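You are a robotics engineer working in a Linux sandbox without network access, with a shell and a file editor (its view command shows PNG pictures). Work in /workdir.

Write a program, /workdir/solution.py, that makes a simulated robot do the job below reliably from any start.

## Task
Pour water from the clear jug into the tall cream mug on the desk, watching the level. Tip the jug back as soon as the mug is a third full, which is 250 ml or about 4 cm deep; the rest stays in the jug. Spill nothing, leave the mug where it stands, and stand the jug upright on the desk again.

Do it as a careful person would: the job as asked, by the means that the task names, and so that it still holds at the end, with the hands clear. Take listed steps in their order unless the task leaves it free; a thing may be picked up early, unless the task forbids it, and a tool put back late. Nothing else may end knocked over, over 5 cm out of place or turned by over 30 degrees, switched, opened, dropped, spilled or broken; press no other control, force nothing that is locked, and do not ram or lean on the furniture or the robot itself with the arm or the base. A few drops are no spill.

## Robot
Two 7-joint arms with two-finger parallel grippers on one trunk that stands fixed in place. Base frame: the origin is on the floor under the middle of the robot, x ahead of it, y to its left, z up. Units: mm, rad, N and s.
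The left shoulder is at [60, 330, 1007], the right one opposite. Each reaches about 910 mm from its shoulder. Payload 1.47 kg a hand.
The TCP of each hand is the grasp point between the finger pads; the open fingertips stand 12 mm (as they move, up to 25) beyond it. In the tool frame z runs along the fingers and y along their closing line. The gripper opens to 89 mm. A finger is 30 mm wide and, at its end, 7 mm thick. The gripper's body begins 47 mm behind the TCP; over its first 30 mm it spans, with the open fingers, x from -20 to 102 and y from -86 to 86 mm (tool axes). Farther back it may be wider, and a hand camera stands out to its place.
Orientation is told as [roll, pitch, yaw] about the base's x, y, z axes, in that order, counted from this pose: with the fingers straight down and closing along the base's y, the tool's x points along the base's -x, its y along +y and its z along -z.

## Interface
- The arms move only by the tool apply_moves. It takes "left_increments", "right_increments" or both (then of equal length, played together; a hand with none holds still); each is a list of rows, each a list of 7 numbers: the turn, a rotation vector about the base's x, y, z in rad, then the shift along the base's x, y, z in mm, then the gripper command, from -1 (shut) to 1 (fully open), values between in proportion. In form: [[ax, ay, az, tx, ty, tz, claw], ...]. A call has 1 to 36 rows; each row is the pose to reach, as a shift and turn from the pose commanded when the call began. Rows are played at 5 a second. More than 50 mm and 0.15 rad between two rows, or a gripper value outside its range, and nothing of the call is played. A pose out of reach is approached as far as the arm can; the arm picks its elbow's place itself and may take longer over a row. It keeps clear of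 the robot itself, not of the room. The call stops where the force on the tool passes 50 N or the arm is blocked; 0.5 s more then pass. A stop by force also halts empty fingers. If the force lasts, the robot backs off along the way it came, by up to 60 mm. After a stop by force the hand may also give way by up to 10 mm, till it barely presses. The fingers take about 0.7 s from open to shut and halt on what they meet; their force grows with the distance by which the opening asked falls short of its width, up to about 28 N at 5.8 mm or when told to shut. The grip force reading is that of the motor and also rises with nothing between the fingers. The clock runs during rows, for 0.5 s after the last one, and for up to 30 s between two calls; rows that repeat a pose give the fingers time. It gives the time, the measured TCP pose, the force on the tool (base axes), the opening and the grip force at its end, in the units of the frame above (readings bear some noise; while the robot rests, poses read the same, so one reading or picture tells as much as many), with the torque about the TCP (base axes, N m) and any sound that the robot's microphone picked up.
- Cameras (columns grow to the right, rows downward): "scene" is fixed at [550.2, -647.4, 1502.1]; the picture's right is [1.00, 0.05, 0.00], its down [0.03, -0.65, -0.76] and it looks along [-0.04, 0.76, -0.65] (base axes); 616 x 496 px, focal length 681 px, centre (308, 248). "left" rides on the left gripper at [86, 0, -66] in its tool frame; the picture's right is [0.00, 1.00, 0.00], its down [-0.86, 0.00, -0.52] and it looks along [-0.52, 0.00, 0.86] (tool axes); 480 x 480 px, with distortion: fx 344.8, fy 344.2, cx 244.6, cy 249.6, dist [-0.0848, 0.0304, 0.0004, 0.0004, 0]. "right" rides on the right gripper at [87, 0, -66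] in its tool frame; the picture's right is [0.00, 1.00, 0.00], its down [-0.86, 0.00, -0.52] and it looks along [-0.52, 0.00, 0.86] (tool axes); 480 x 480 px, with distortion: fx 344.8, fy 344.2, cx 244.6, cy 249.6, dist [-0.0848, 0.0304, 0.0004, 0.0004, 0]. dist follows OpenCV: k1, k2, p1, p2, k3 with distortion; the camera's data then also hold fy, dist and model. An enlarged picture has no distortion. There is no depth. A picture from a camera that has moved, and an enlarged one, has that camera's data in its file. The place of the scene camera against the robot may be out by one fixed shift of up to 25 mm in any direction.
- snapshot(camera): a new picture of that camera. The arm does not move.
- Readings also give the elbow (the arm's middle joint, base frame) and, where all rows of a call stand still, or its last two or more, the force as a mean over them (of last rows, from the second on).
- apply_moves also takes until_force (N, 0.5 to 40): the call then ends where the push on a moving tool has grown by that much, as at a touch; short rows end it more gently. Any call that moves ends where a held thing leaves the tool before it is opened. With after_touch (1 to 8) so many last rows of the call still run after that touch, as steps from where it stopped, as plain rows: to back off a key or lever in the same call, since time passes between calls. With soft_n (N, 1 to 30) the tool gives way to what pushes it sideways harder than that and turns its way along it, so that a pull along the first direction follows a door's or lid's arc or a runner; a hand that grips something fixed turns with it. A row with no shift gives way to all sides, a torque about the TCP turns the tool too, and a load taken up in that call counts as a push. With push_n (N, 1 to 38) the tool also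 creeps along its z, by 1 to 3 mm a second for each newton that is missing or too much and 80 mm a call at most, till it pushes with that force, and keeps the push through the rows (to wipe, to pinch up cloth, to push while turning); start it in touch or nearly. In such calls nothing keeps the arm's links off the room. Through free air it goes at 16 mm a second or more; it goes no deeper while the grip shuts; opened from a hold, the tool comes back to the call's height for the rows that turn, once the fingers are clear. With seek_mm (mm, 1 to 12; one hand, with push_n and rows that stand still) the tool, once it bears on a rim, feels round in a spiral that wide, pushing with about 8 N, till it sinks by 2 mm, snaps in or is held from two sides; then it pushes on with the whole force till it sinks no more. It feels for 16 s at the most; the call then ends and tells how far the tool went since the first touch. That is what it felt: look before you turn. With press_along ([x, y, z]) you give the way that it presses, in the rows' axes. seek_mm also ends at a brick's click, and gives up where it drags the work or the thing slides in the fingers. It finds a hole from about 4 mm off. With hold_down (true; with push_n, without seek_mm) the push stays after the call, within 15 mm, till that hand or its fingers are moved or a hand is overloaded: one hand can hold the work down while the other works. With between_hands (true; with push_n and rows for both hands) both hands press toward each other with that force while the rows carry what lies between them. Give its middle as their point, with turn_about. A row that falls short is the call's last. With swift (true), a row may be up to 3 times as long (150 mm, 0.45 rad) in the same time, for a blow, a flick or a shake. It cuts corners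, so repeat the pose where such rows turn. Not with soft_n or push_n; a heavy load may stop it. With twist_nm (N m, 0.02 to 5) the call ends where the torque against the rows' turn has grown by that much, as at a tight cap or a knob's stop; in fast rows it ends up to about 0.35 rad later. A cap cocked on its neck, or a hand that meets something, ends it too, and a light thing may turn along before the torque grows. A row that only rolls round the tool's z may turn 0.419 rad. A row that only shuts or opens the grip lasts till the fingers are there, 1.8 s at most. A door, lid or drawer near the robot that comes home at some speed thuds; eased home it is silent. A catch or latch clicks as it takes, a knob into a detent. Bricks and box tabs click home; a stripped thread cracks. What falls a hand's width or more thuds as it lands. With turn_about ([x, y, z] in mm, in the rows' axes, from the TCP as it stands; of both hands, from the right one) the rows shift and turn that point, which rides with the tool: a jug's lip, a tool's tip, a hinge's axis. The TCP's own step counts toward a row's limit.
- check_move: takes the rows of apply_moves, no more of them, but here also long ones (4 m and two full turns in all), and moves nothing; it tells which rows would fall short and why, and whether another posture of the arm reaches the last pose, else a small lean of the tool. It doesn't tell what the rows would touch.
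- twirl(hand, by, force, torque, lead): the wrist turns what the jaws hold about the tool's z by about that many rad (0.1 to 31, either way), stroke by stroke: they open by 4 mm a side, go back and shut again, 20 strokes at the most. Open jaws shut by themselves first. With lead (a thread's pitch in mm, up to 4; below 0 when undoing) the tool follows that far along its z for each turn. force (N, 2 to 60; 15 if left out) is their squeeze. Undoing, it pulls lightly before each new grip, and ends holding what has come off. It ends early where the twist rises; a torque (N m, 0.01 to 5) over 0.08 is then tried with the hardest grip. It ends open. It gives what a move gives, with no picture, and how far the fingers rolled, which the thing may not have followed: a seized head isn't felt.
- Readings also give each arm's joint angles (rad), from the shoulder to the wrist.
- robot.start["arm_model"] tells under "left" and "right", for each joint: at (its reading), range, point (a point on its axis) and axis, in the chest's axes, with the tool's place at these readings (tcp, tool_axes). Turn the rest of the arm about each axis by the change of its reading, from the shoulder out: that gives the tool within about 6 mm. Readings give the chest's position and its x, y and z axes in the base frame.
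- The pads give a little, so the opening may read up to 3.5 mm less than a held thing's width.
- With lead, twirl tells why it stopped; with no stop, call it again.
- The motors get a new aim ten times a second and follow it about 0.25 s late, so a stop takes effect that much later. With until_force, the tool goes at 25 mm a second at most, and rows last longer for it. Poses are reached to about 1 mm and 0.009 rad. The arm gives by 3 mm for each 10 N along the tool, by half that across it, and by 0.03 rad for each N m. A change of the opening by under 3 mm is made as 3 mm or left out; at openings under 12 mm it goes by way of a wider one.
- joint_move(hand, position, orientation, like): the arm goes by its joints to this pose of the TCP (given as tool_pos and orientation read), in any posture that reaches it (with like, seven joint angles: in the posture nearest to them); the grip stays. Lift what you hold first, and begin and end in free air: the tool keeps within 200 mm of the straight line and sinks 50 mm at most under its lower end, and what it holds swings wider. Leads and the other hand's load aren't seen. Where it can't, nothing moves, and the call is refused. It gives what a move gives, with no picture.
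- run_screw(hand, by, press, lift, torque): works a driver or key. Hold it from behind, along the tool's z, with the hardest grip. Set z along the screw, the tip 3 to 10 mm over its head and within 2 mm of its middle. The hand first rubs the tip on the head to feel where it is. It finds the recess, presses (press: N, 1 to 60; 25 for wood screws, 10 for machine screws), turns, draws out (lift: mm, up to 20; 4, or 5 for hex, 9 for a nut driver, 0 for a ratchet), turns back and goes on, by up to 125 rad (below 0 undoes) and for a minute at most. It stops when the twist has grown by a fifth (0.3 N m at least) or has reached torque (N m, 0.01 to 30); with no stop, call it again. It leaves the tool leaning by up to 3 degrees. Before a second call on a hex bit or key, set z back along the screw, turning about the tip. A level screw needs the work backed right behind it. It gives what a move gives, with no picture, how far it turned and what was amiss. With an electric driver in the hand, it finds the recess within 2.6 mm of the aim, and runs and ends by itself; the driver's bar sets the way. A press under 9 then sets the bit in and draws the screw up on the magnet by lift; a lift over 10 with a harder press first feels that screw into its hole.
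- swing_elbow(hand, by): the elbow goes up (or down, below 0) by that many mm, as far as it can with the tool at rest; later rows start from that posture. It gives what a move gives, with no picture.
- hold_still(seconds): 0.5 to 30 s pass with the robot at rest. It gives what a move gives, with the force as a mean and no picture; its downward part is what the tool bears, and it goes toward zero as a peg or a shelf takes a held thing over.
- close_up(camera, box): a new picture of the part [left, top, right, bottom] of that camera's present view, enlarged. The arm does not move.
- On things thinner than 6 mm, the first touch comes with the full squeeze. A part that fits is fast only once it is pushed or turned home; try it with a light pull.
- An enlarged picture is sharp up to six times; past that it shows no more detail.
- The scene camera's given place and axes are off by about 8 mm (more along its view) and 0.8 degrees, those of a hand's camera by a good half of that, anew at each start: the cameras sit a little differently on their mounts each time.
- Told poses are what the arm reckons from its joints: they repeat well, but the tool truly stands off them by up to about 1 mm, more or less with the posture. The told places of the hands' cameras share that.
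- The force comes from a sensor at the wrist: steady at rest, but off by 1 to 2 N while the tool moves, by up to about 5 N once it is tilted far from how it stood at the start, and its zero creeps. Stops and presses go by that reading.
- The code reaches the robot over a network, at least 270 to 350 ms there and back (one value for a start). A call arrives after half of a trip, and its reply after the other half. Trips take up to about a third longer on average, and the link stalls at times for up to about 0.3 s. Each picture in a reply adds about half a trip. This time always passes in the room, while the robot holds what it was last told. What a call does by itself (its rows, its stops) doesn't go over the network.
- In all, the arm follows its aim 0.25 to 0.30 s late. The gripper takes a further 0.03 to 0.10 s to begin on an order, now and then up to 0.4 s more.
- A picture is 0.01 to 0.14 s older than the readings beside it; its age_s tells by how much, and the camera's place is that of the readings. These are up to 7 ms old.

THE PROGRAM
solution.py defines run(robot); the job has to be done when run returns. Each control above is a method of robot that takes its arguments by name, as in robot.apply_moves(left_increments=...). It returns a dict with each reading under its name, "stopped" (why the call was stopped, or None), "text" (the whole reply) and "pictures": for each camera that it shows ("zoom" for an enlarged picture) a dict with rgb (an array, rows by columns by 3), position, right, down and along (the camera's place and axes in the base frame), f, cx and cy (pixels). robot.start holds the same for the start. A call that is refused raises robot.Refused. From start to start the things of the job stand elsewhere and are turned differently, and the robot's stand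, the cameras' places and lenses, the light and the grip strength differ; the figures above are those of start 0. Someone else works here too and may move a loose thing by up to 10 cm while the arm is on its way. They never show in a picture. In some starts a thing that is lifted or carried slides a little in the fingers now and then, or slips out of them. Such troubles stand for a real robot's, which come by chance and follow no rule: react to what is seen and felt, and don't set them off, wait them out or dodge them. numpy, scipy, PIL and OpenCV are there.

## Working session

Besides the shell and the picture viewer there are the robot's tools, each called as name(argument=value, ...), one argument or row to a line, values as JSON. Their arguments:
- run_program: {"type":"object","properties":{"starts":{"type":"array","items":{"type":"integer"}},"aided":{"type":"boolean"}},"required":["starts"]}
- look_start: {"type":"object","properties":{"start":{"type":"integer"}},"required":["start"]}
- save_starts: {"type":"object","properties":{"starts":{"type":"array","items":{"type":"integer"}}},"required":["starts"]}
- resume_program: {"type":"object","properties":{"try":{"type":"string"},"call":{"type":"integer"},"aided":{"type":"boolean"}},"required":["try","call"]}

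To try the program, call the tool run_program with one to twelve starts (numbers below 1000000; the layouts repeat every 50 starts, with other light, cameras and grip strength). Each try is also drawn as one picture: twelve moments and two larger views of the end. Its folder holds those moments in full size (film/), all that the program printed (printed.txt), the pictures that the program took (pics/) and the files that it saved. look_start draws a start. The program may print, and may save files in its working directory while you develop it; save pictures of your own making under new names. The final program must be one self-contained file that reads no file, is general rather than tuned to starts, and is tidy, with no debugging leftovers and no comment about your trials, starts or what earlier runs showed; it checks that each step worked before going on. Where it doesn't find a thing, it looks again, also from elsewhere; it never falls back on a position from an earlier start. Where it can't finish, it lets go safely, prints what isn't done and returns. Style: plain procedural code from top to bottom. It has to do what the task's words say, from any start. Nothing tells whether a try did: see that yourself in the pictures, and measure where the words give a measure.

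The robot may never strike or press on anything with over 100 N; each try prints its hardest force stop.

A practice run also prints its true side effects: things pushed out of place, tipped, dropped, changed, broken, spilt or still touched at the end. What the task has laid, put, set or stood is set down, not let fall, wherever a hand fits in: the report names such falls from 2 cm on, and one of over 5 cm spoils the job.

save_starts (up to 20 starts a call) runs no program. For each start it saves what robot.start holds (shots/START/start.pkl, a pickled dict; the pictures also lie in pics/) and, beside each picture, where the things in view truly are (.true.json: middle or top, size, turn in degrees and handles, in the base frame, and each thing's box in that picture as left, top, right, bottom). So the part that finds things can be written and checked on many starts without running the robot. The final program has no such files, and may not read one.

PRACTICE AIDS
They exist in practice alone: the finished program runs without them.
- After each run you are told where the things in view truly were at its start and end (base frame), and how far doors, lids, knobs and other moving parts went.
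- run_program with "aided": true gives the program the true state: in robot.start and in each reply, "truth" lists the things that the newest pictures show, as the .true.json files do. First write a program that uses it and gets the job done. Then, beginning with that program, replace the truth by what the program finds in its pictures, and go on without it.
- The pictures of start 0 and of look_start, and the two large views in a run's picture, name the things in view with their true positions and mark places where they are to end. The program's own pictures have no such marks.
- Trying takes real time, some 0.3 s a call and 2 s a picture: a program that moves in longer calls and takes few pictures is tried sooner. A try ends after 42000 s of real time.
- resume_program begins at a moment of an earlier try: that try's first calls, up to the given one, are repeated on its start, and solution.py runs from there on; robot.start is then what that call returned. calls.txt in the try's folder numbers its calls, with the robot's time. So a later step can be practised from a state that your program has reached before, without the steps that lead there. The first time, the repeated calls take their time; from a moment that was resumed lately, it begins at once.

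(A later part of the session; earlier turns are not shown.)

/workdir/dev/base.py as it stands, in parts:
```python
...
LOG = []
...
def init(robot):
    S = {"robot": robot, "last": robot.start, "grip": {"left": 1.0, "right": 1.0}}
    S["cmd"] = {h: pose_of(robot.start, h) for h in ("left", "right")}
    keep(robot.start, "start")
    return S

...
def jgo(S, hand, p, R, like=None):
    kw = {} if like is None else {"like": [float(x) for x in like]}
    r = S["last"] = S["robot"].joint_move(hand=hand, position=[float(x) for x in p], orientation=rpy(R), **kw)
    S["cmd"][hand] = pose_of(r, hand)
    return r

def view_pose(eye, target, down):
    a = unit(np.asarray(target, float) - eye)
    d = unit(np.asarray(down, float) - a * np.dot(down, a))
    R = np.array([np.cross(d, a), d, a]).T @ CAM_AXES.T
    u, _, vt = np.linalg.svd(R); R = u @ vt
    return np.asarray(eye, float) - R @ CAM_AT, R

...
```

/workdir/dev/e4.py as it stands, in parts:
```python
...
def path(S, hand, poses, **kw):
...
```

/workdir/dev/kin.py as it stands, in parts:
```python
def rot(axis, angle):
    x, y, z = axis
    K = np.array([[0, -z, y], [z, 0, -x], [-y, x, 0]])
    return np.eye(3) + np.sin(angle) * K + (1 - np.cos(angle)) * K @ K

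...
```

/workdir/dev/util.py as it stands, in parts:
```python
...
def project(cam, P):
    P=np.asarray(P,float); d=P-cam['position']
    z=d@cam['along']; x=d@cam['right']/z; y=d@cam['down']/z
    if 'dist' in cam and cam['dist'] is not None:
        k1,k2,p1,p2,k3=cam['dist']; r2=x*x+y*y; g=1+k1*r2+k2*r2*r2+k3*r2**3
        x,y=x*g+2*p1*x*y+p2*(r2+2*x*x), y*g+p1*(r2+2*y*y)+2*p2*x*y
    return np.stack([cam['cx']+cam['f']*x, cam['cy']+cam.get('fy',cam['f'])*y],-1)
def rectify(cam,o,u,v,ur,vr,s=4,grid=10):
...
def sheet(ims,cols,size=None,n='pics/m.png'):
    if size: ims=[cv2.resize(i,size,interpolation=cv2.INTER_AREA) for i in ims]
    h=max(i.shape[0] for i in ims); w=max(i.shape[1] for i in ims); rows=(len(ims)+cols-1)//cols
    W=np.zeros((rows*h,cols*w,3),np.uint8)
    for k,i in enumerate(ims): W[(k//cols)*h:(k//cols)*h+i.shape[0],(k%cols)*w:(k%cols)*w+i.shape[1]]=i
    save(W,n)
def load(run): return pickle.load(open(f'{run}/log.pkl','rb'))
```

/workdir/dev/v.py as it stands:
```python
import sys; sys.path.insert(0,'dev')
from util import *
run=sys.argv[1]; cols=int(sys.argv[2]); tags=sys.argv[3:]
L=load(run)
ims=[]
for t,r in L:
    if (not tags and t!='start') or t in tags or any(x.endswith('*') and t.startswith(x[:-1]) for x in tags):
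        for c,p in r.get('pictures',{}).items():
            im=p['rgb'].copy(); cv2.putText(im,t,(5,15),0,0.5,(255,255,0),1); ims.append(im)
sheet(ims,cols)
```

run_program(
  starts=[3],
  aided=true,
)

```text
start 3: the program ran to its end; ended at 86 s after 42 calls; force stops 0; side effects: none; picture: runs/011_start3/film.png
truly, at the start (base frame, mm): water jug middle [689.0, -219.0, 845.0], turned 110.0 degrees; mug middle [679.0, 96.0, 808.0], turned -140.0 degrees
truly, at the end (base frame, mm): water jug middle [649.0, -250.0, 845.0], turned -57.0 degrees; mug middle [679.0, 96.0, 808.0], turned -140.0 degrees; tablet computer middle [857.0, -23.0, 841.0], turned -89.0 degrees; interface lead middle [908.0, -253.0, 745.0]; audio interface phantom switch middle [956.0, -285.0, 780.0], turned to -0.0 degrees (shut 0.0, open 50.0); mouse mat middle [684.0, -475.0, 741.0], turned -4.0 degrees; near screen middle [1017.0, -385.0, 1136.0], turned -103.0 degrees; toy elephant middle [1004.0, -334.0, 847.0], turned -70.0 degrees; audio interface monitor knob middle [961.0, -360.0, 782.0], turned to 135.0 degrees (shut 0.0, open 270.0)
truly, parts that move: audio interface phantom switch turns from 0 (shut) to 50 (open) degrees: -0 at the start, -0 to -0 on the way, -0 at the end; audio interface monitor knob turns from 0 (shut) to 270 (open) degrees: 135 at the start, 135 to 135 on the way, 135 at the end; audio interface gain knob turns from 0 (shut) to 270 (open) degrees: 0 at the start, 0 to 0 on the way, 0 at the end
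.3]
open F [-0.2, 0.1, 0.3] M [0.01, -0.01, 0.01] w 44.7 tilt 0 yaw 116 [616.0, -217.0, 845.0] [740.0, 950.0] [ 0.2  0.2  0.1  2.  -0.7  0.7  1.3]
up F [0.2, 0.0, 0.1] M [0.01, 0.01, 0.0] w 44.7 tilt 0 yaw 116 [616.0, -217.0, 845.0] [740.0, 950.0] [ 0.2  0.1  0.1  1.8 -0.5  0.9  1.1]
[[-0.59  0.81  0.  ]
 [ 0.81  0.59  0.  ]
 [ 0.    0.   -1.  ]]
above F [-0.4, 0.2, 0.3] M [-0.02, -0.07, 0.0] w 44.7 tilt 0 yaw 116 [616.0, -217.0, 845.0] [740.0, 950.0] [-0.   0.2  0.2  1.6 -0.   1.3 -2.1]
in F [-0.3, 0.1, 0.2] M [-0.01, -0.05, 0.01] w 44.7 tilt 0 yaw 116 [616.0, -217.0, 845.0] [740.0, 950.0] [-0.   0.3  0.2  1.9 -0.1  1.  -2. ]
shut F [1.1, 2.5, 0.1] M [0.06, -0.14, 0.03] w 6.5 tilt 0 yaw 114 [617.0, -219.0, 845.0] [740.0, 950.0] [-0.   0.2  0.2  1.9 -0.   1.  -2.1]
lift4 F [0.7, 1.7, -7.9] M [0.02, -0.08, 0.09] w 6.5 tilt 0 yaw 114 [616.0, -220.0, 845.0] [740.0, 951.0] [-0.   0.2  0.2  1.9 -0.1  1.  -2.1]
lift8 F [-0.5, 0.2, -10.3] M [-0.17, 0.19, 0.04] w 6.8 tilt 3 yaw 113 [614.0, -222.0, 847.0] [738.0, 956.0] [-0.   0.3  0.2  1.8 -0.1  1.1 -2. ]
lift12 F [-0.2, 0.2, -11.9] M [-0.3, 0.33, 0.02] w 6.8 tilt 5 yaw 113 [612.0, -224.0, 848.0] [736.0, 960.0] [-0.   0.3  0.2  1.8 -0.1  1.1 -2. ]
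lift16 F [-0.1, 0.2, -13.3] M [-0.38, 0.35, 0.0] w 6.8 tilt 5 yaw 113 [612.0, -224.0, 851.0] [739.0, 963.0] [-0.   0.2  0.2  1.8 -0.1  1.1 -2. ]
lift20 F [0.0, -0.1, -13.3] M [-0.35, 0.36, 0.0] w 6.8 tilt 5 yaw 113 [612.0, -224.0, 855.0] [743.0, 967.0] [-0.   0.2  0.2  1.8 -0.1  1.1 -2. ]
turn F [-0.5, 0.5, -12.3] M [-0.12, 0.61, -0.02] w 7.3 tilt 4 yaw 71 [628.0, -218.0, 860.0] [749.0, 971.0] [ 0.1  0.2  0.1  1.8 -0.   1.1 -1.3]
turn F [-0.3, -0.1, -13.2] M [0.32, 0.42, -0.02] w 7.3 tilt 4 yaw 28 [644.0, -226.0, 861.0] [750.0, 972.0] [ 0.2  0.3  0.1  1.7 -0.   1.1 -0.5]
turn F [-0.3, 0.1, -13.3] M [0.54, 0.02, 0.0] w 7.3 tilt 4 yaw -14 [651.0, -240.0, 862.0] [751.0, 972.0] [ 0.2  0.4 -0.   1.6  0.   1.2  0.3]
turn F [-0.3, 0.3, -12.7] M [0.41, -0.39, 0.0] w 7.3 tilt 4 yaw -57 [646.0, -255.0, 862.0] [751.0, 973.0] [ 0.3  0.5 -0.1  1.4  0.1  1.2  0.9]
down F [1.3, 2.2, -4.7] M [0.29, -0.14, -0.04] w 6.8 tilt 3 yaw -57 [646.0, -255.0, 847.0] [737.0, 957.0] [ 0.3  0.5 -0.1  1.4  0.1  1.2  0.9]
open F [-0.3, 0.2, 0.3] M [-0.03, -0.05, 0.01] w 44.7 tilt 0 yaw -57 [649.0, -250.0, 845.0] [740.0, 950.0] [ 0.3  0.5 -0.1  1.4  0.1  1.2  0.9]
up F [0.2, 0.3, 0.0] M [-0.05, 0.03, -0.01] w 44.7 tilt 0 yaw -57 [649.0, -250.0, 845.0] [740.0, 950.0] [ 0.3  0.5 -0.1  1.2  0.1  1.5  0.9]
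```

```bash
cd /workdir && head -18 runs/011_start3/printed.txt | cut -c1-150; python3 dev/v.py runs/011_start3 4 above0 shut0 lift0 l1 above1 shut1 lift1 end
```

```text
[[ 0.75 -0.5   0.43]
 [-0.43 -0.87 -0.25]
 [ 0.5   0.   -0.87]]
above F [0.1, 0.3, 0.1] M [-0.05, 0.01, -0.03] w 43.9 tilt 0 yaw 110 [689.0, -219.0, 845.0] [740.0, 950.0] [ 0.2  0.4  0.2  1.4 -0.5  1.   1. ]
in F [-0.3, 0.1, 0.1] M [-0.02, -0.04, 0.01] w 43.9 tilt 0 yaw 110 [689.0, -219.0, 845.0] [740.0, 950.0] [ 0.2  0.5  0.1  1.6 -0.6  0.7  1.2]
shut F [-4.0, -1.8, 1.4] M [-0.46, 0.16, -0.11] w 8.8 tilt 0 yaw 117 [690.0, -224.0, 845.0] [740.0, 950.0] [ 0.2  0.5  0.1  1.6 -0.6  0.8  1.2]
lift4 F [-1.8, -1.7, -6.5] M [-0.44, 0.23, -0.05] w 8.3 tilt 0 yaw 116 [691.0, -222.0, 846.0] [740.0, 951.0] [ 0.2  0.5  0.1  1.6 -0.6  0.8  1.2]
lift8 F [-0.4, 0.3, -11.5] M [0.29, -0.15, -0.02] w 8.3 tilt 2 yaw 117 [695.0, -218.0, 848.0] [739.0, 957.0] [ 0.2  0.5  0.1  1.6 -0.6  0.7  1.2]
lift12 F [0.1, 0.1, -12.9] M [0.39, -0.24, -0.01] w 8.3 tilt 3 yaw 117 [694.0, -218.0, 850.0] [741.0, 959.0] [ 0.2  0.5  0.1  1.6 -0.6  0.8  1.2]
lift16 F [0.2, 0.4, -13.2] M [0.35, -0.25, -0.03] w 8.3 tilt 3 yaw 117 [694.0, -219.0, 854.0] [744.0, 963.0] [ 0.2  0.5  0.1  1.6 -0.6  0.8  1.2]
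lift20 F [0.1, 0.3, -12.9] M [0.4, -0.27, -0.01] w 8.3 tilt 2 yaw 117 [693.0, -219.0, 864.0] [756.0, 972.0] [ 0.2  0.5  0.1  1.6 -0.6  0.8  1.2]
turn F [0.1, 0.1, -12.9] M [0.4, -0.25, 0.0] w 8.3 tilt 2 yaw 117 [674.0, -219.0, 864.0] [756.0, 972.0] [ 0.2  0.4  0.1  1.7 -0.6  0.8  1.2]
turn F [-0.1, 0.3, -13.1] M [0.38, -0.3, -0.02] w 8.3 tilt 2 yaw 117 [654.0, -219.0, 864.0] [756.0, 972.0] [ 0.2  0.3  0.1  1.8 -0.6  0.8  1.2]
turn F [-0.2, 0.0, -13.3] M [0.38, -0.25, 0.0] w 8.3 tilt 2 yaw 117 [634.0, -220.0, 865.0] [757.0, 973.0] [ 0.2  0.3  0.1  1.9 -0.6  0.7  1.2]
turn F [0.1, 0.1, -13.3] M [0.38, -0.27, -0.02] w 8.3 tilt 2 yaw 117 [614.0, -219.0, 864.0] [756.0, 972.0] [ 0.2  0.2  0.1  1.9 -0.6  0.7  1.3]
down F [-0.1, 1.2, -9.2] M [0.3, -0.14, -0.03] w 8.3 tilt 2 yaw 116 [614.0, -219.0, 847.0] [739.0, 954.0] [ 0.2  0.2  0.1  2.  -0.7  0.7  1.3]
open F [-0.2, 0.1, 0.3] M [0.01, -0.01, 0.01] w 44.7 tilt 0 yaw 116 [616.0, -217.0, 845.0] [740.0, 950.0] [ 0.2  0.2  0.1  2.  -0.7  0.7  1.3]
up F [0.2, 0.0, 0.1] M [0.01, 0.01, 0.0] w 44.7 tilt 0 yaw 116 [616.0, -217.0, 845.0] [740.0, 950.0] [ 0.2  0.1  0.1  1.8 -0.5  0.9  1.1]
```

View /workdir/pics/m.png

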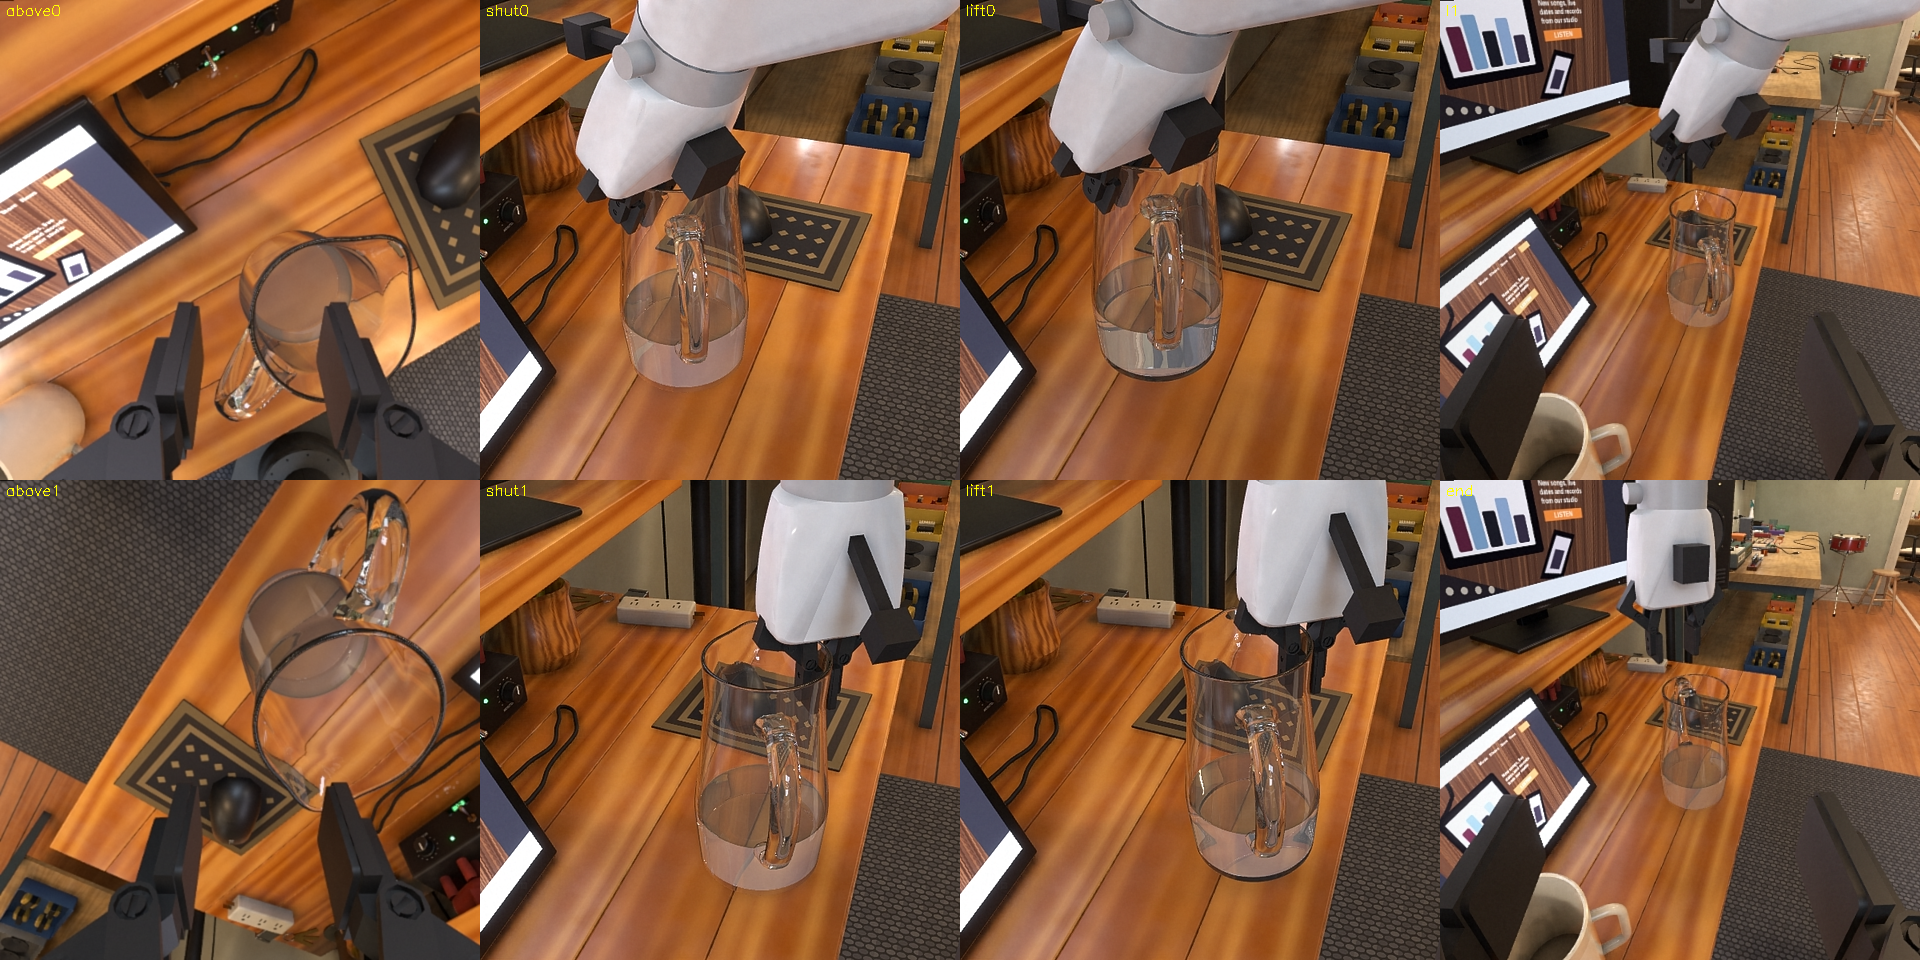

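```bash
cd /workdir && cat > dev/t6.py <<'E'
import sys,glob; sys.path.insert(0,'dev')
from util import *
from scipy.optimize import least_squares
np.set_printoptions(precision=1,suppress=True,linewidth=200)
ims=[]; prof=[]
for run in sorted(glob.glob('runs/010_*')):
    L=dict(load(run)); cam=L['jugz']['pictures']['zoom']; T={t['name']:t for t in L['start']['truth']}
    j=T['water jug']; a=np.radians(j['yaw']); u=np.array([np.cos(a),np.sin(a),0]); v=np.array([-u[1],u[0],0])
    o=np.array(j['centre'])-26.5*u; o[2]=949
    g=np.log(cam['rgb'].astype(np.float32).mean(2)+10)
    def radii(o,a):
        az=np.radians(np.arange(0,360,5)); r=np.arange(36,76,0.2)
        P=o+r[None,:,None]*np.stack([np.cos(az+a),np.sin(az+a),0*az],-1)[:,None,:]
        q=project(cam,P).astype(np.float32); s=cv2.remap(g,q[...,0],q[...,1],cv2.INTER_LINEAR)
        s=cv2.GaussianBlur(s,(9,1),2.5)
        d=np.minimum(np.roll(s,14,1),np.roll(s,-14,1))-s
        return az,r[14+d[:,14:-14].argmax(1)]
    o0=o.copy()
    for it in range(3):
        az,r=radii(o,a); k=np.cos(az)>-0.3
        x=least_squares(lambda x:x[0]*np.cos(az[k]+a)+x[1]*np.sin(az[k]+a)+x[2]-r[k],[0,0,48],loss='cauchy',f_scale=0.5).x
        o=o+[x[0],x[1],0]
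    az,r=radii(o,a); print(run,(o-o0)[:2],round(x[2],2)); prof.append(r/x[2]*48.5)
    ims.append(rectify(cam,o,u,v,(-80,80),(-70,70),3,0))
    cam=L['mugz']['pictures']['zoom']; m=T['mug']; b=np.radians(m['yaw']); c=np.array(m['centre'])-20*np.array([np.cos(b),np.sin(b),0]); c[2]=875
    ims.append(rectify(cam,c,[0,-1,0],[1,0,0],(-80,80),(-70,70),3,10))
p=np.median(prof,0); print(p[:37]); print(p[::-1][:36])
sheet(ims[:12],4)
E
python3 dev/t6.py
```

```text
runs/010_start1 [ 4.1 -7.8] 47.65
runs/010_start10 [-3.8  6.7] 48.5
runs/010_start13 [3.1 0.2] 49.34
runs/010_start18 [2.7 1.4] 48.15
runs/010_start21 [-0.1 -1.6] 50.67
runs/010_start22 [3.3 1.4] 48.17
runs/010_start5 [-0.9 -6.9] 47.03
runs/010_start9 [-0.2  1. ] 50.68
[48.2 48.4 48.1 48.1 48.2 48.3 48.4 48.4 48.9 48.9 49.  48.4 48.5 48.6 48.5 48.7 48.5 48.6 48.5 48.5 48.6 48.5 48.6 48.5 48.6 48.4 48.5 48.6 48.6 48.8 49.5 50.9 52.7 55.1 58.3 60.5 61. ]
[48.5 48.3 48.4 50.4 48.6 48.7 48.7 48.8 48.7 48.7 48.6 48.6 48.6 48.6 48.6 48.3 48.4 48.5 48.3 47.8 48.1 47.6 47.7 48.  47.9 47.9 48.2 48.3 48.5 49.4 50.4 52.3 54.8 57.6 60.  61. ]
```

View /workdir/pics/m.png

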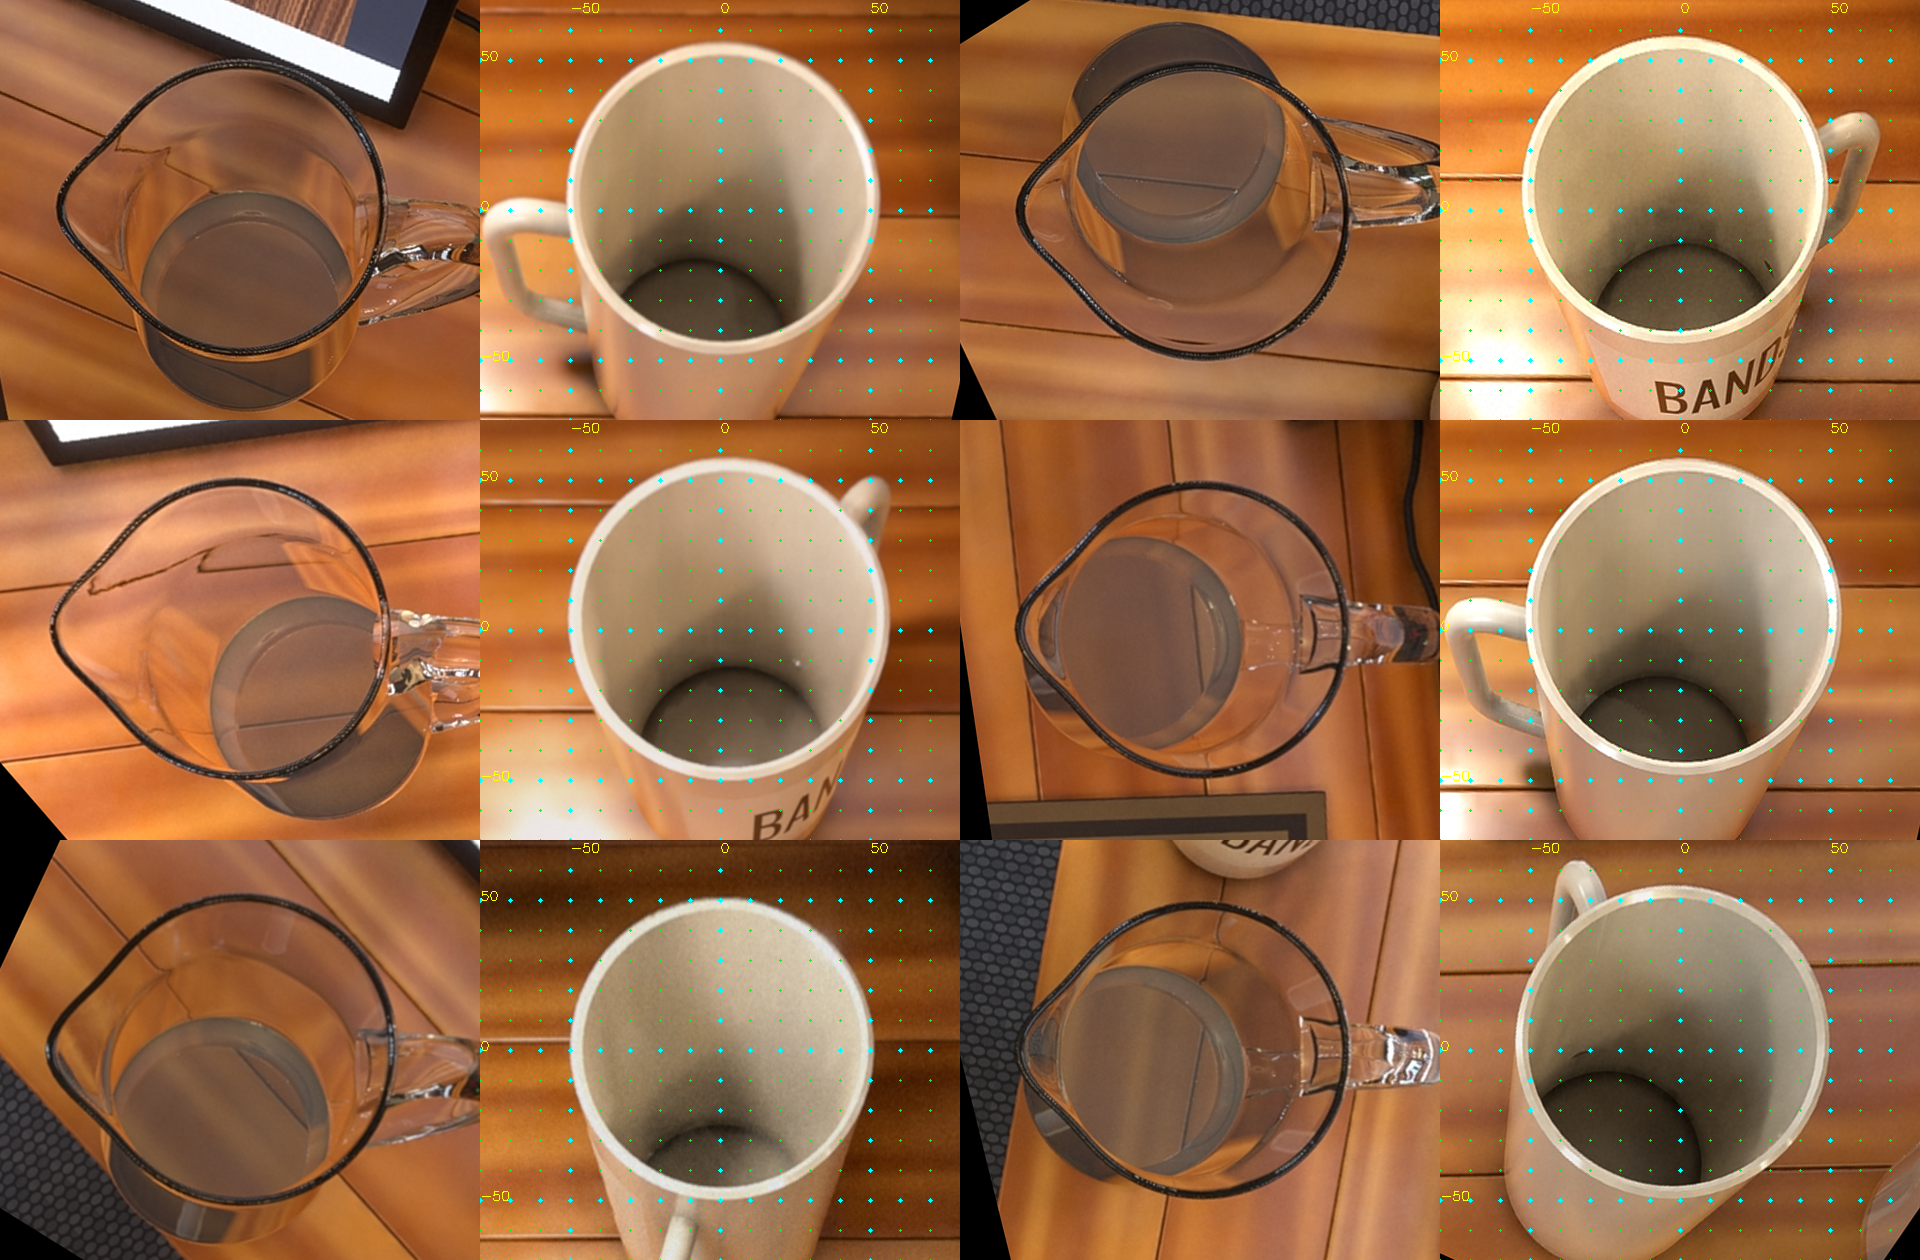

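```bash
cd /workdir && cat > dev/see.py <<'E'
import numpy as np, cv2
from scipy.optimize import least_squares
X, Y, Z = np.eye(3)
DESK = 740.0
RIM_HEIGHT = {"jug": 209.0, "mug": 135.0}
AROUND = np.radians(np.arange(0, 360, 4))

def spoke(angle):
    angle = np.asarray(angle, float)
    return np.stack([np.cos(angle), np.sin(angle), np.zeros_like(angle)], -1)

def project(pic, points):
    d = points - pic["position"]
    depth = np.maximum(d @ pic["along"], 1.0)
    x, y = d @ pic["right"] / depth, d @ pic["down"] / depth
    k1, k2 = pic["dist"][:2] if "dist" in pic else (0.0, 0.0)
    r2 = np.minimum(x * x + y * y, 1.5)
    gain = 1 + k1 * r2 + k2 * r2 * r2
    return np.stack([pic["cx"] + pic["f"] * gain * x, pic["cy"] + pic.get("fy", pic["f"]) * gain * y], -1)

def sample(pic, layer, points):
    px = project(pic, points).astype(np.float32)
    return cv2.remap(layer, px, None, cv2.INTER_LINEAR, borderValue=(np.nan,) * 4)

def rim_radius(thing, angle):
    if thing == "mug":
        return np.full(np.shape(angle), 49.0)
    return 48.5 + 12.5 * np.exp(-((angle % (2 * np.pi) - np.pi) / 0.328) ** 2)

def rim_layer(pic, thing):
    return np.log(pic["rgb"][..., 0 if thing == "jug" else 2].astype(np.float32) + 25)

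def rim_contrast(thing, at, blur):
    """How well the values across a line (at: offset in mm -> value) fit the thing's rim."""
    if thing == "jug":
        contrast = np.minimum(at(-2 - blur), at(2 + blur)) - (at(-0.6) + at(0.6)) / 2
    else:
        contrast = at(2 - blur) - at(2 + blur) + at(blur - 2) - at(-2 - blur)
    return np.nan_to_num(contrast)

def rim_candidates(pic, thing, low, high, count=4):
    step, pad = 1.5, 40
    xs, ys = (np.arange(low[i] - pad * step, high[i] + pad * step, step) for i in range(2))
    grid = np.stack(np.meshgrid(xs, ys, [DESK + RIM_HEIGHT[thing]], indexing="ij"), -1)[:, :, 0]
    layer = rim_layer(pic, thing)
    detail = pic["f"] * step / np.linalg.norm(grid[len(xs) // 2, len(ys) // 2] - pic["position"])
    flat = sample(pic, cv2.GaussianBlur(layer, (0, 0), 0.4 * detail), grid)
    score = np.zeros((len(xs) - 2 * pad, len(ys) - 2 * pad), np.float32)
    for way in spoke(AROUND[::2]):
        best = 0
        for radius in (47.5, 49.0, 50.5):
            def at(offset):
                i, j = np.rint(pad + way[:2] * (radius + offset) / step).astype(int)
                return flat[i:i + score.shape[0], j:j + score.shape[1]]
            best = np.maximum(best, rim_contrast(thing, at, 2.2))
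        score += np.minimum(best, 0.5)
    found = []
    for _ in range(count):
        i, j = np.unravel_index(score.argmax(), score.shape)
        found.append((grid[i + pad, j + pad], score[i, j] / 22.5))
        score[max(i - 8, 0):i + 9, max(j - 8, 0):j + 9] = 0
    return found

def fit_rim(pic, thing, centre, axes, reaches=(5.0, 3.0, 2.0)):
    """Fits the rim's outline in the plane of axes. Gives centre, axes, scale and the share of the outline seen."""
    layer, scale = rim_layer(pic, thing), 1.0
    blur = float(np.clip(1.3 * np.linalg.norm(centre - pic["position"]) / pic["f"], 0.8, 2.2))
    radius = rim_radius(thing, AROUND)
    slope = (rim_radius(thing, AROUND + 0.01) - rim_radius(thing, AROUND - 0.01)) / 0.02
    lean = slope / radius
    moves = np.stack([np.cos(AROUND) + lean * np.sin(AROUND), np.sin(AROUND) - lean * np.cos(AROUND), -slope, radius], -1)
    for reach in reaches:
        offsets = np.arange(-reach, reach + 0.01, 0.25)
        ways = (spoke(AROUND) @ axes.T)[:, None]
        def at(offset):
            return sample(pic, layer, centre + ways * (scale * radius[:, None] + offsets + offset)[..., None])
        contrast = rim_contrast(thing, at, blur)
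        miss, weight = offsets[contrast.argmax(1)], np.clip(contrast.max(1) / 0.3, 0, 1)
        change = least_squares(lambda c: np.append(weight * (moves @ c - miss), c * [0.02, 0.02, 2, 8]), np.zeros(4), loss="cauchy", f_scale=0.7).x
        centre = centre + axes[:, :2] @ change[:2]
        c, s = np.cos(change[2]), np.sin(change[2])
        axes, scale = axes @ np.array([[c, -s, 0], [s, c, 0], [0, 0, 1]]), scale + change[3]
    seen = np.mean(weight * (np.abs(moves @ change - miss) < 1.0))
    return centre, axes, scale, seen

def find_rim(pic, thing, low, high):
    best = None
    layer = rim_layer(pic, thing)
    for centre, coarse in rim_candidates(pic, thing, low, high):
        yaw = 0.0
        if thing == "jug":
            near = np.radians(np.arange(160, 201, 4))
            def at(offset):
                return sample(pic, layer, centre + spoke(AROUND[:, None] + near) * (rim_radius(thing, near) + shift + offset)[:, None])
            fits = []
            for shift in (-2, -1, 0, 1, 2): fits.append(rim_contrast(thing, at, 2.2))
            yaw = AROUND[np.minimum(np.max(fits, 0), 0.6).sum(1).argmax()]
        axes = np.array([spoke(yaw), spoke(yaw + np.pi / 2), Z]).T
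        fit = fit_rim(pic, thing, centre, axes) + (coarse,)
        if best is None or fit[3] > best[0][3]: best = (fit, best[0][3] if best else 0)
        else: best = (best[0], max(best[1], fit[3]))
    return best
E
cat > dev/t7.py <<'E'
import sys,glob,time; sys.path.insert(0,'dev')
from util import load
from see import *
np.set_printoptions(precision=1,suppress=True,linewidth=200)
for run in sorted(glob.glob('runs/010_*')):
    L=dict(load(run)); T={t['name']:t for t in L['start']['truth']}
    j=T['water jug']; a=np.radians(j['yaw']); o=np.array(j['centre'])-26.5*spoke(a)
    m=T['mug']; c=np.array(m['centre'])-20*spoke(np.radians(m['yaw']))
    for thing,tr,tags in (('jug',o,('survey_right','survey_left','jugz')),('mug',c,('survey_left','survey_right','mugz'))):
        s=run[9:]+' '+thing
        for tag in tags:
            pic=list(L[tag]['pictures'].values())[0]; t=time.time()
            lo,hi=((480,-450),(950,500)) if 'survey' in tag else (tr[:2]-40,tr[:2]+40)
            (ce,ax,sc,seen,co),second=find_rim(pic,thing,lo,hi)
            dy=(np.degrees(np.arctan2(ax[1,0],ax[0,0])-a)+180)%360-180 if thing=='jug' else 0
            s+=' | %s y%.1f s%.2f q%.2f/%.2f c%.2f'%((ce-tr)[:2],dy,sc,seen,second,co)
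        print(s)
print(time.time()-t)
E
python3 dev/t7.py
```

```text
start1 jug | [ 4.8 -7.2] y-0.6 s1.00 q0.70/0.26 c0.48 | [103.5 173. ] y-82.6 s1.02 q0.28/0.27 c0.32 | [ 4.4 -7.6] y-0.7 s0.98 q0.83/0.20 c0.70
start1 mug | [ 4.4 -1.6] y0.0 s1.02 q1.00/0.40 c0.99 | [ 3.6 -9.2] y0.0 s1.00 q0.99/0.32 c0.99 | [ 4.3 -0.9] y0.0 s1.02 q1.00/0.21 c1.00
start10 jug | [-0.6 10.2] y-2.3 s1.01 q0.82/0.26 c0.64 | [4.6 6.2] y0.0 s1.00 q0.74/0.31 c0.61 | [-3.7  7.2] y-0.8 s1.00 q0.98/0.20 c0.80
start10 mug | [ 6.7 -2.2] y0.0 s1.00 q0.99/0.35 c0.99 | [ 100.7 -280.1] y0.0 s0.98 q0.39/0.33 c0.67 | [6.8 1.9] y0.0 s1.00 q1.00/0.25 c1.00
start13 jug | [6.3 0.5] y-1.1 s1.01 q0.76/0.27 c0.55 | [ 1.9 -8.1] y-0.4 s1.03 q0.78/0.32 c0.44 | [3.2 0.5] y-0.9 s1.01 q0.88/0.25 c0.77
start13 mug | [ 8.7 -1.7] y0.0 s1.04 q0.96/0.32 c0.99 | [9.6 5.6] y0.0 s1.04 q0.69/0.33 c0.72 | [ 3.9 -2.9] y0.0 s1.05 q0.98/0.22 c1.00
start18 jug | [0.9 3.3] y-0.7 s1.00 q0.74/0.33 c0.43 | [ 96.6 356.1] y50.8 s0.97 q0.27/0.22 c0.31 | [2.9 1.5] y0.5 s0.99 q0.99/0.32 c0.85
start18 mug | [ 4.8 -0.9] y0.0 s1.02 q0.97/0.34 c1.00 | [-0.7  0.6] y0.0 s1.01 q0.77/0.33 c0.78 | [ 4.6 -0.9] y0.0 s1.03 q1.00/0.25 c1.00
start21 jug | [-2.6 -1.6] y-1.3 s1.03 q0.68/0.32 c0.48 | [209.5 141. ] y-0.5 s0.95 q0.27/0.27 c0.30 | [ 0.1 -1.7] y0.3 s1.05 q0.94/0.20 c0.73
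start21 mug | [-2.  -3.2] y0.0 s1.00 q0.97/0.33 c1.00 | [ -29.3 -290. ] y0.0 s0.99 q0.39/0.30 c0.62 | [ 0.7 -0.5] y0.0 s0.99 q1.00/0.19 c1.00
start22 jug | [3.6 0.6] y59.2 s0.99 q0.57/0.33 c0.52 | [209.2  79.4] y-51.8 s0.92 q0.32/0.30 c0.28 | [3.3 1.3] y0.9 s0.99 q0.93/0.27 c0.83
start22 mug | [5.4 2.1] y0.0 s1.02 q1.00/0.32 c1.00 | [ 3.  -0.8] y0.0 s1.01 q1.00/0.39 c0.99 | [2.8 2.7] y0.0 s1.02 q1.00/0.26 c0.99
start5 jug | [-1.2 -6.5] y-1.3 s0.98 q0.79/0.31 c0.55 | [191.6 111.7] y33.9 s0.98 q0.34/0.29 c0.35 | [-0.6 -7.3] y-1.3 s0.97 q0.89/0.18 c0.69
start5 mug | [ 3.2 -2.1] y0.0 s1.03 q1.00/0.33 c1.00 | [ 253.3 -513. ] y0.0 s0.97 q0.42/0.36 c0.72 | [ 3. -2.] y0.0 s1.04 q0.95/0.21 c0.90
start9 jug | [-0.1  1.1] y-0.5 s1.02 q0.85/0.34 c0.50 | [158.7  99.4] y26.5 s0.99 q0.29/0.26 c0.41 | [0.1 0.9] y-1.2 s1.04 q0.94/0.19 c0.74
start9 mug | [-1.8 -5.7] y0.0 s1.02 q0.94/0.33 c1.00 | [2.  5.7] y0.0 s1.03 q0.98/0.30 c1.00 | [-1.9 -5.4] y0.0 s1.03 q1.00/0.27 c1.00
0.04033017158508301
```

```bash
cd /workdir && cat > dev/t8.py <<'E'
import sys,glob,time; sys.path.insert(0,'dev')
from util import load,sheet
from see import *
np.set_printoptions(precision=1,suppress=True,linewidth=200)
L=dict(load('runs/009_start16'))
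ims=[]
c0=np.array([646.5,18.5,875.])
for tag in ['p58','p70','p73','p75','p77','p79','p80','p81','p82','p83','p84','w2']:
    pic=list(L[tag]['pictures'].values())[0]
    (c,ax,sc,seen,co),_=find_rim(pic,'mug',c0[:2]-40,c0[:2]+40)
    pic=dict(pic); pic['position']=c+(pic['position']-c)/sc
    far=np.arctan2(*(c-pic['position'])[1::-1])
    az=far+np.radians(np.arange(-60,60.1,0.5)); h=np.arange(135,-10,-0.25)
    P=(c-135*Z)+45.5*spoke(az)[None]+h[:,None,None]*Z
    im=np.nan_to_num(sample(pic,pic['rgb'].astype(np.float32),P)); im=np.clip(im*1.8,0,255).astype(np.uint8)
    for k in range(0,135,10): cv2.putText(im,str(k),(0,int((135-k)*4)+4),0,0.35,(255,255,0),1); im[int((135-k)*4),22:30]=(0,255,0)
    r=L.get('r'+tag[1:]); 
    cv2.putText(im,tag+(' %d'%((r['right_ft_force'][2]+13.67)*102) if r else ''),(60,20),0,0.6,(255,0,0),2); ims.append(im[:])
    print(tag,c,round(sc,3),round(seen,2))
sheet(ims,6)
E
python3 dev/t8.py
```

```text
p58 [652.4  17.1 875. ] 1.03 0.93
p70 [652.4  17.3 875. ] 1.029 0.94
p73 [652.4  17.3 875. ] 1.029 0.94
p75 [652.4  17.2 875. ] 1.029 0.94
p77 [652.4  17.2 875. ] 1.029 0.95
p79 [652.4  17.4 875. ] 1.029 0.94
p80 [652.3  17.3 875. ] 1.029 0.94
p81 [652.4  17.3 875. ] 1.029 0.93
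p82 [652.4  17.3 875. ] 1.029 0.96
p83 [652.4  17.3 875. ] 1.03 0.94
p84 [652.3  17.3 875. ] 1.029 0.94
w2 [652.9  17.  875. ] 1.034 0.88
```

View /workdir/pics/m.png

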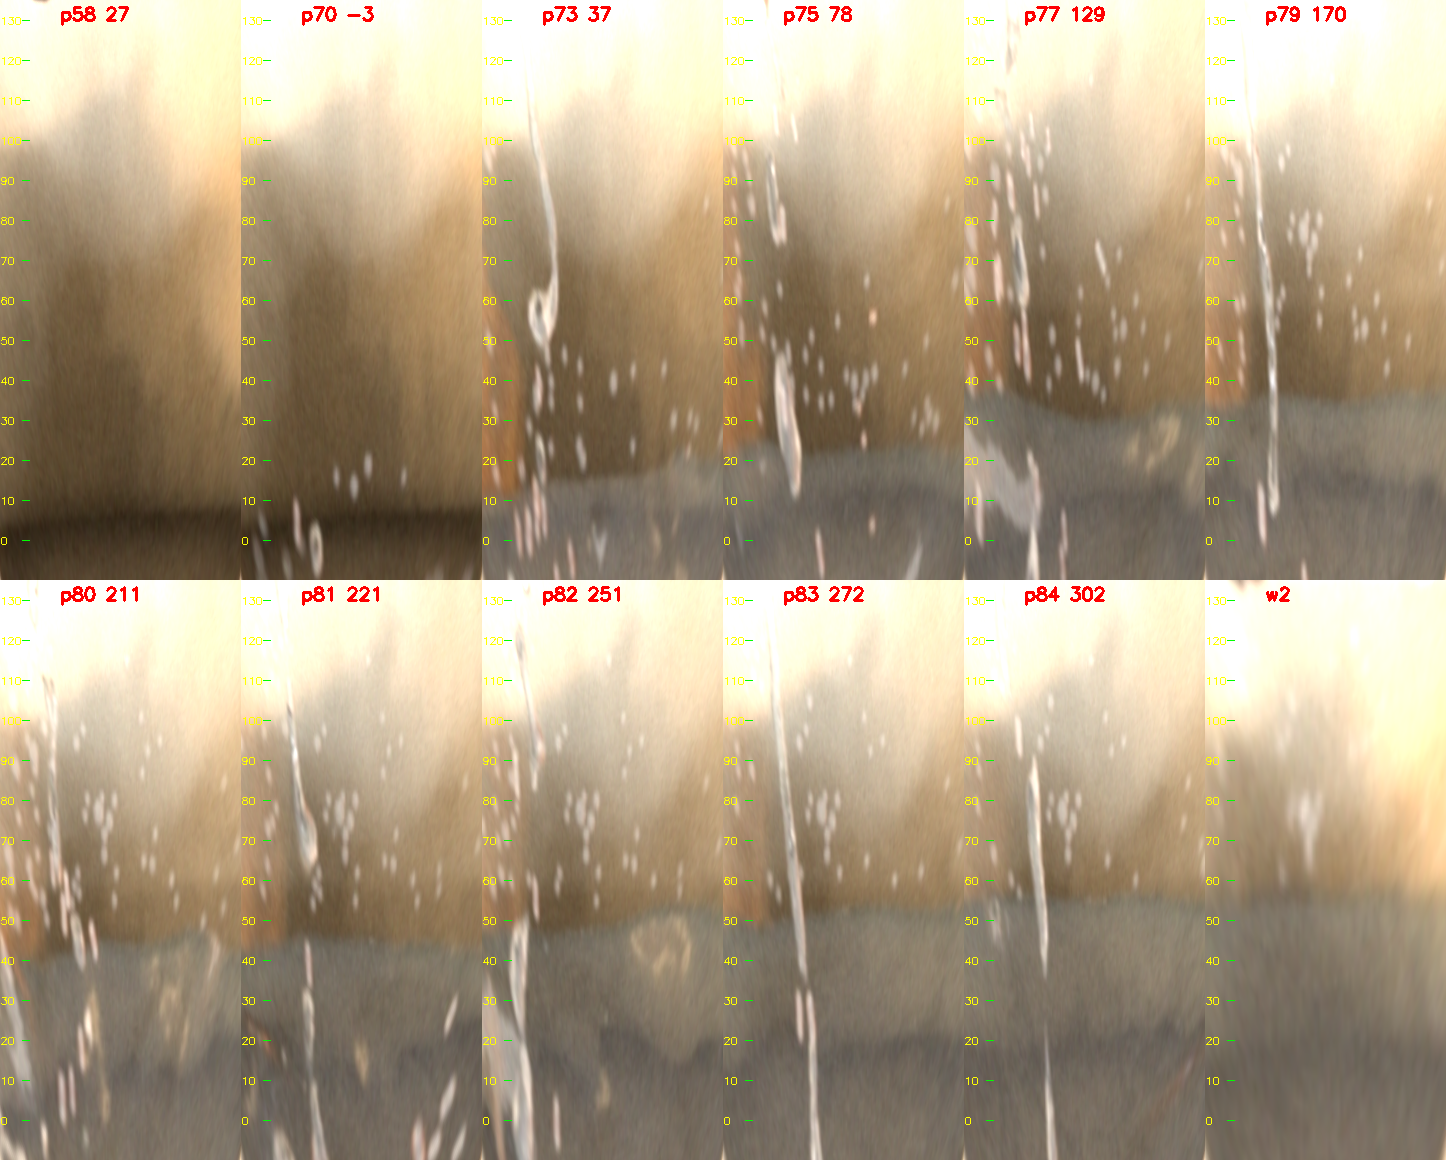

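```bash
cd /workdir && cat > dev/e7.py <<'E'
import warnings; warnings.simplefilter("ignore")
X, Y, Z = np.eye(3)
def watch(hand, target, dist, elev, swing=0.0):
    sh = np.array([60, 330 if hand == "left" else -330, 1007.0])
    a = np.arctan2(*(sh - target)[1::-1]) + swing
    back = np.array([np.cos(a), np.sin(a), 0])
    eye = target + dist * (np.cos(elev) * back + np.sin(elev) * Z)
    return view_pose(eye, target, back)
def run(robot):
    S = init(robot)
    for hh, t in (("left", [690, 200, 850]), ("right", [660, -150, 850])):
        p, R = watch(hh, np.array(t, float), 560, np.radians(78))
        r = jgo(S, hh, p, R, [0, 0.4, 0, 1.5, 0, 1.0, 0])
    def ok(h, poses):
        p0, Ra = S["cmd"][h]
        rows = [[float(x) for x in list(Rot.from_matrix(R @ Ra.T).as_rotvec()) + list(p - p0) + [0.0]] for p, R in poses]
        t = robot.check_move(**{h + "_increments": rows})["text"]
        if "every row is in reach" in t: return "."
        LOG.append(t); import re
        return re.search(r"rows? (\d+)", t).group(1)
    h, sg = "right", -1; sh = np.array([60, -330, 0.])
    G = rot(Y, np.radians(8)) @ rot(X, np.radians(10 * sg)) @ np.array([Z, np.cross(-Y * sg, Z), -Y * sg]).T
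    g = np.array([105.5, 0, 128]); foot = np.array([-54, 0, 4.0]); lip = np.array([-61, 0, 210.0])
    tool = lambda o, Q: (o + Q @ g, Q @ G)
    devs = (-60, -45, -30, -15, 0, 15, 30, 45, 60, 75)
    print("stand: inward deviation", devs)
    for az in (10, 35):
      for d in (500, 550, 600, 650, 750, 800, 850):
        s = ""
        for dev in devs:
            o = sh + d * rot(Z, np.radians(az))[:, 0] + 740 * Z; Rj = rot(Z, np.radians(az + dev - 90))
            p, R = tool(o, Rj); pre = p - 70 * R[:, 2]
            t = np.radians(48); Q = Rj @ rot(Y, -t); ot = o + Rj @ (foot - 4 * t * X) - Q @ foot
            s += ok(h, [(pre + 170 * Z, R), (pre, R), (p, R), tool(ot, Q), tool(ot + 165 * Z, Q)]) + " "
        print(az, d, s)
    print("pour")
    for az in (25, 45):
      for d in (560, 620, 700, 780, 820, 860, 900):
        s = ""
        for dev in devs:
            m = sh + d * rot(Z, np.radians(az))[:, 0] + 875 * Z; Rp = rot(Z, np.radians(az + dev - 90))
            def pouring(t, up):
                Q = Rp @ rot(Y, -np.radians(t)); return tool(m + Rp[:, 0] * 15 + (20 + up) * Z - Q @ lip, Q)
            s += ok(h, [pouring(48, 150), pouring(52, 25), pouring(70, 0), pouring(85, 0), pouring(100, 0)]) + " "
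        print(az, d, s)
    for t in LOG[1::25]: print(t[:420])
E
cat dev/base.py dev/kin.py dev/e7.py > solution.py
```

```text
(no output)
```

run_program(
  starts=[3],
  aided=true,
)

```text
start 3: the program ran to its end; ended at 93 s after 282 calls; force stops 0; side effects: none; picture: runs/012_start3/film.png
truly, at the start (base frame, mm): water jug middle [689.0, -219.0, 845.0], turned 110.0 degrees; mug middle [679.0, 96.0, 808.0], turned -140.0 degrees
truly, at the end (base frame, mm): water jug middle [689.0, -219.0, 845.0], turned 110.0 degrees; mug middle [679.0, 96.0, 808.0], turned -140.0 degrees
stand: inward deviation (-60, -45, -30, -15, 0, 15, 30, 45, 60, 75)
10 500 . . . . . . . . . . 
10 550 . . . . . . . . . . 
10 600 . . . . . . . . . . 
10 650 . . . . . . . . . 1 
10 750 4 . . . . . . . 1 1 
10 800 4 5 . . . . . 1 1 1 
10 850 4 4 5 . . . 3 1 1 1 
35 500 . . . 4 . . . . . . 
35 550 . . . . . . . . . . 
35 600 . . . . . . . . . . 
35 650 . . . . . . . . . 1 
35 750 4 . . . . . . . 1 1 
35 800 4 5 . . . . . 1 1 1 
35 850 4 4 5 . . . 3 1 1 1 
pour
25 560 . . . . . . . . . . 
25 620 . . . . . . . . . 1 
25 700 . . . . . . . . 1 1 
25 780 . . . . . . 1 1 1 1 
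25 820 . . . . . . 1 1 1 1 
25 860 5 . . . . 1 1 1 1 1 
25 900 4 5 . . 1 1 1 1 1 1 
45 560 . . . . . . . . . . 
45 620 . . . . . . . . . 1 
45 700 . . . . . . . . 1 1 
45 780 . . . . . . 1 1 1 1 
45 820 . . . . . . 1 1 1 1 
45 860 5 . . . . 1 1 1 1 1 
45 900 4 5 . . 1 1 1 1 1 1 
right hand would fall short: row 1, 2, 3 (row 1: the arm is stretched; short by 29.0 mm and 0.105 rad; another posture of the arm reaches the last pose)
right hand would fall short: row 1, 2, 3, 4 (row 1: the arm is stretched; short by 137.0 mm and 0.471 rad; another posture of the arm reaches the last pose)
right hand would fall short: row 4, 5 (row 4: the arm is stretched; short by 23.0 mm and 0.122 rad; no clear posture reaches the last pose from here)
right hand would fall short: row 4, 5 (row 4: the arm is stretched; short by 23.0 mm and 0.122 rad; no clear posture reaches the last pose from here)
```

```bash
cd /workdir && python3 - <<'E'
import sys,glob; sys.path.insert(0,'dev')
from util import *
for run in ('runs/010_start9','runs/010_start21'):
    L=dict(load(run)); print(run)
    for t in L['survey_left']['truth']: print('  ',t['name'],t['centre'],t['size'],t['yaw'],t['foot_top_z'])
import pickle
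ims=[]
for s in (3,6,10,27,21,13):
    ims.append(pickle.load(open(f'shots/{s}/start.pkl','rb'))['pictures']['scene']['rgb'])
sheet(ims,3)
E
```

```text
runs/010_start9
   water jug [628.0, -129.0, 845.0] [175.0, 119.0, 210.0] -71.0 [740.0, 950.0]
   mug [857.0, 203.0, 808.0] [141.0, 101.0, 135.0] -82.0 [740.0, 875.0]
runs/010_start21
   water jug [559.0, -186.0, 845.0] [175.0, 119.0, 210.0] -42.0 [740.0, 950.0]
   mug [775.0, 336.0, 808.0] [141.0, 101.0, 135.0] 165.0 [740.0, 875.0]
   far screen [962.0, 167.0, 1136.0] [522.0, 160.0, 363.0] -74.0 [955.0, 1318.0]
```

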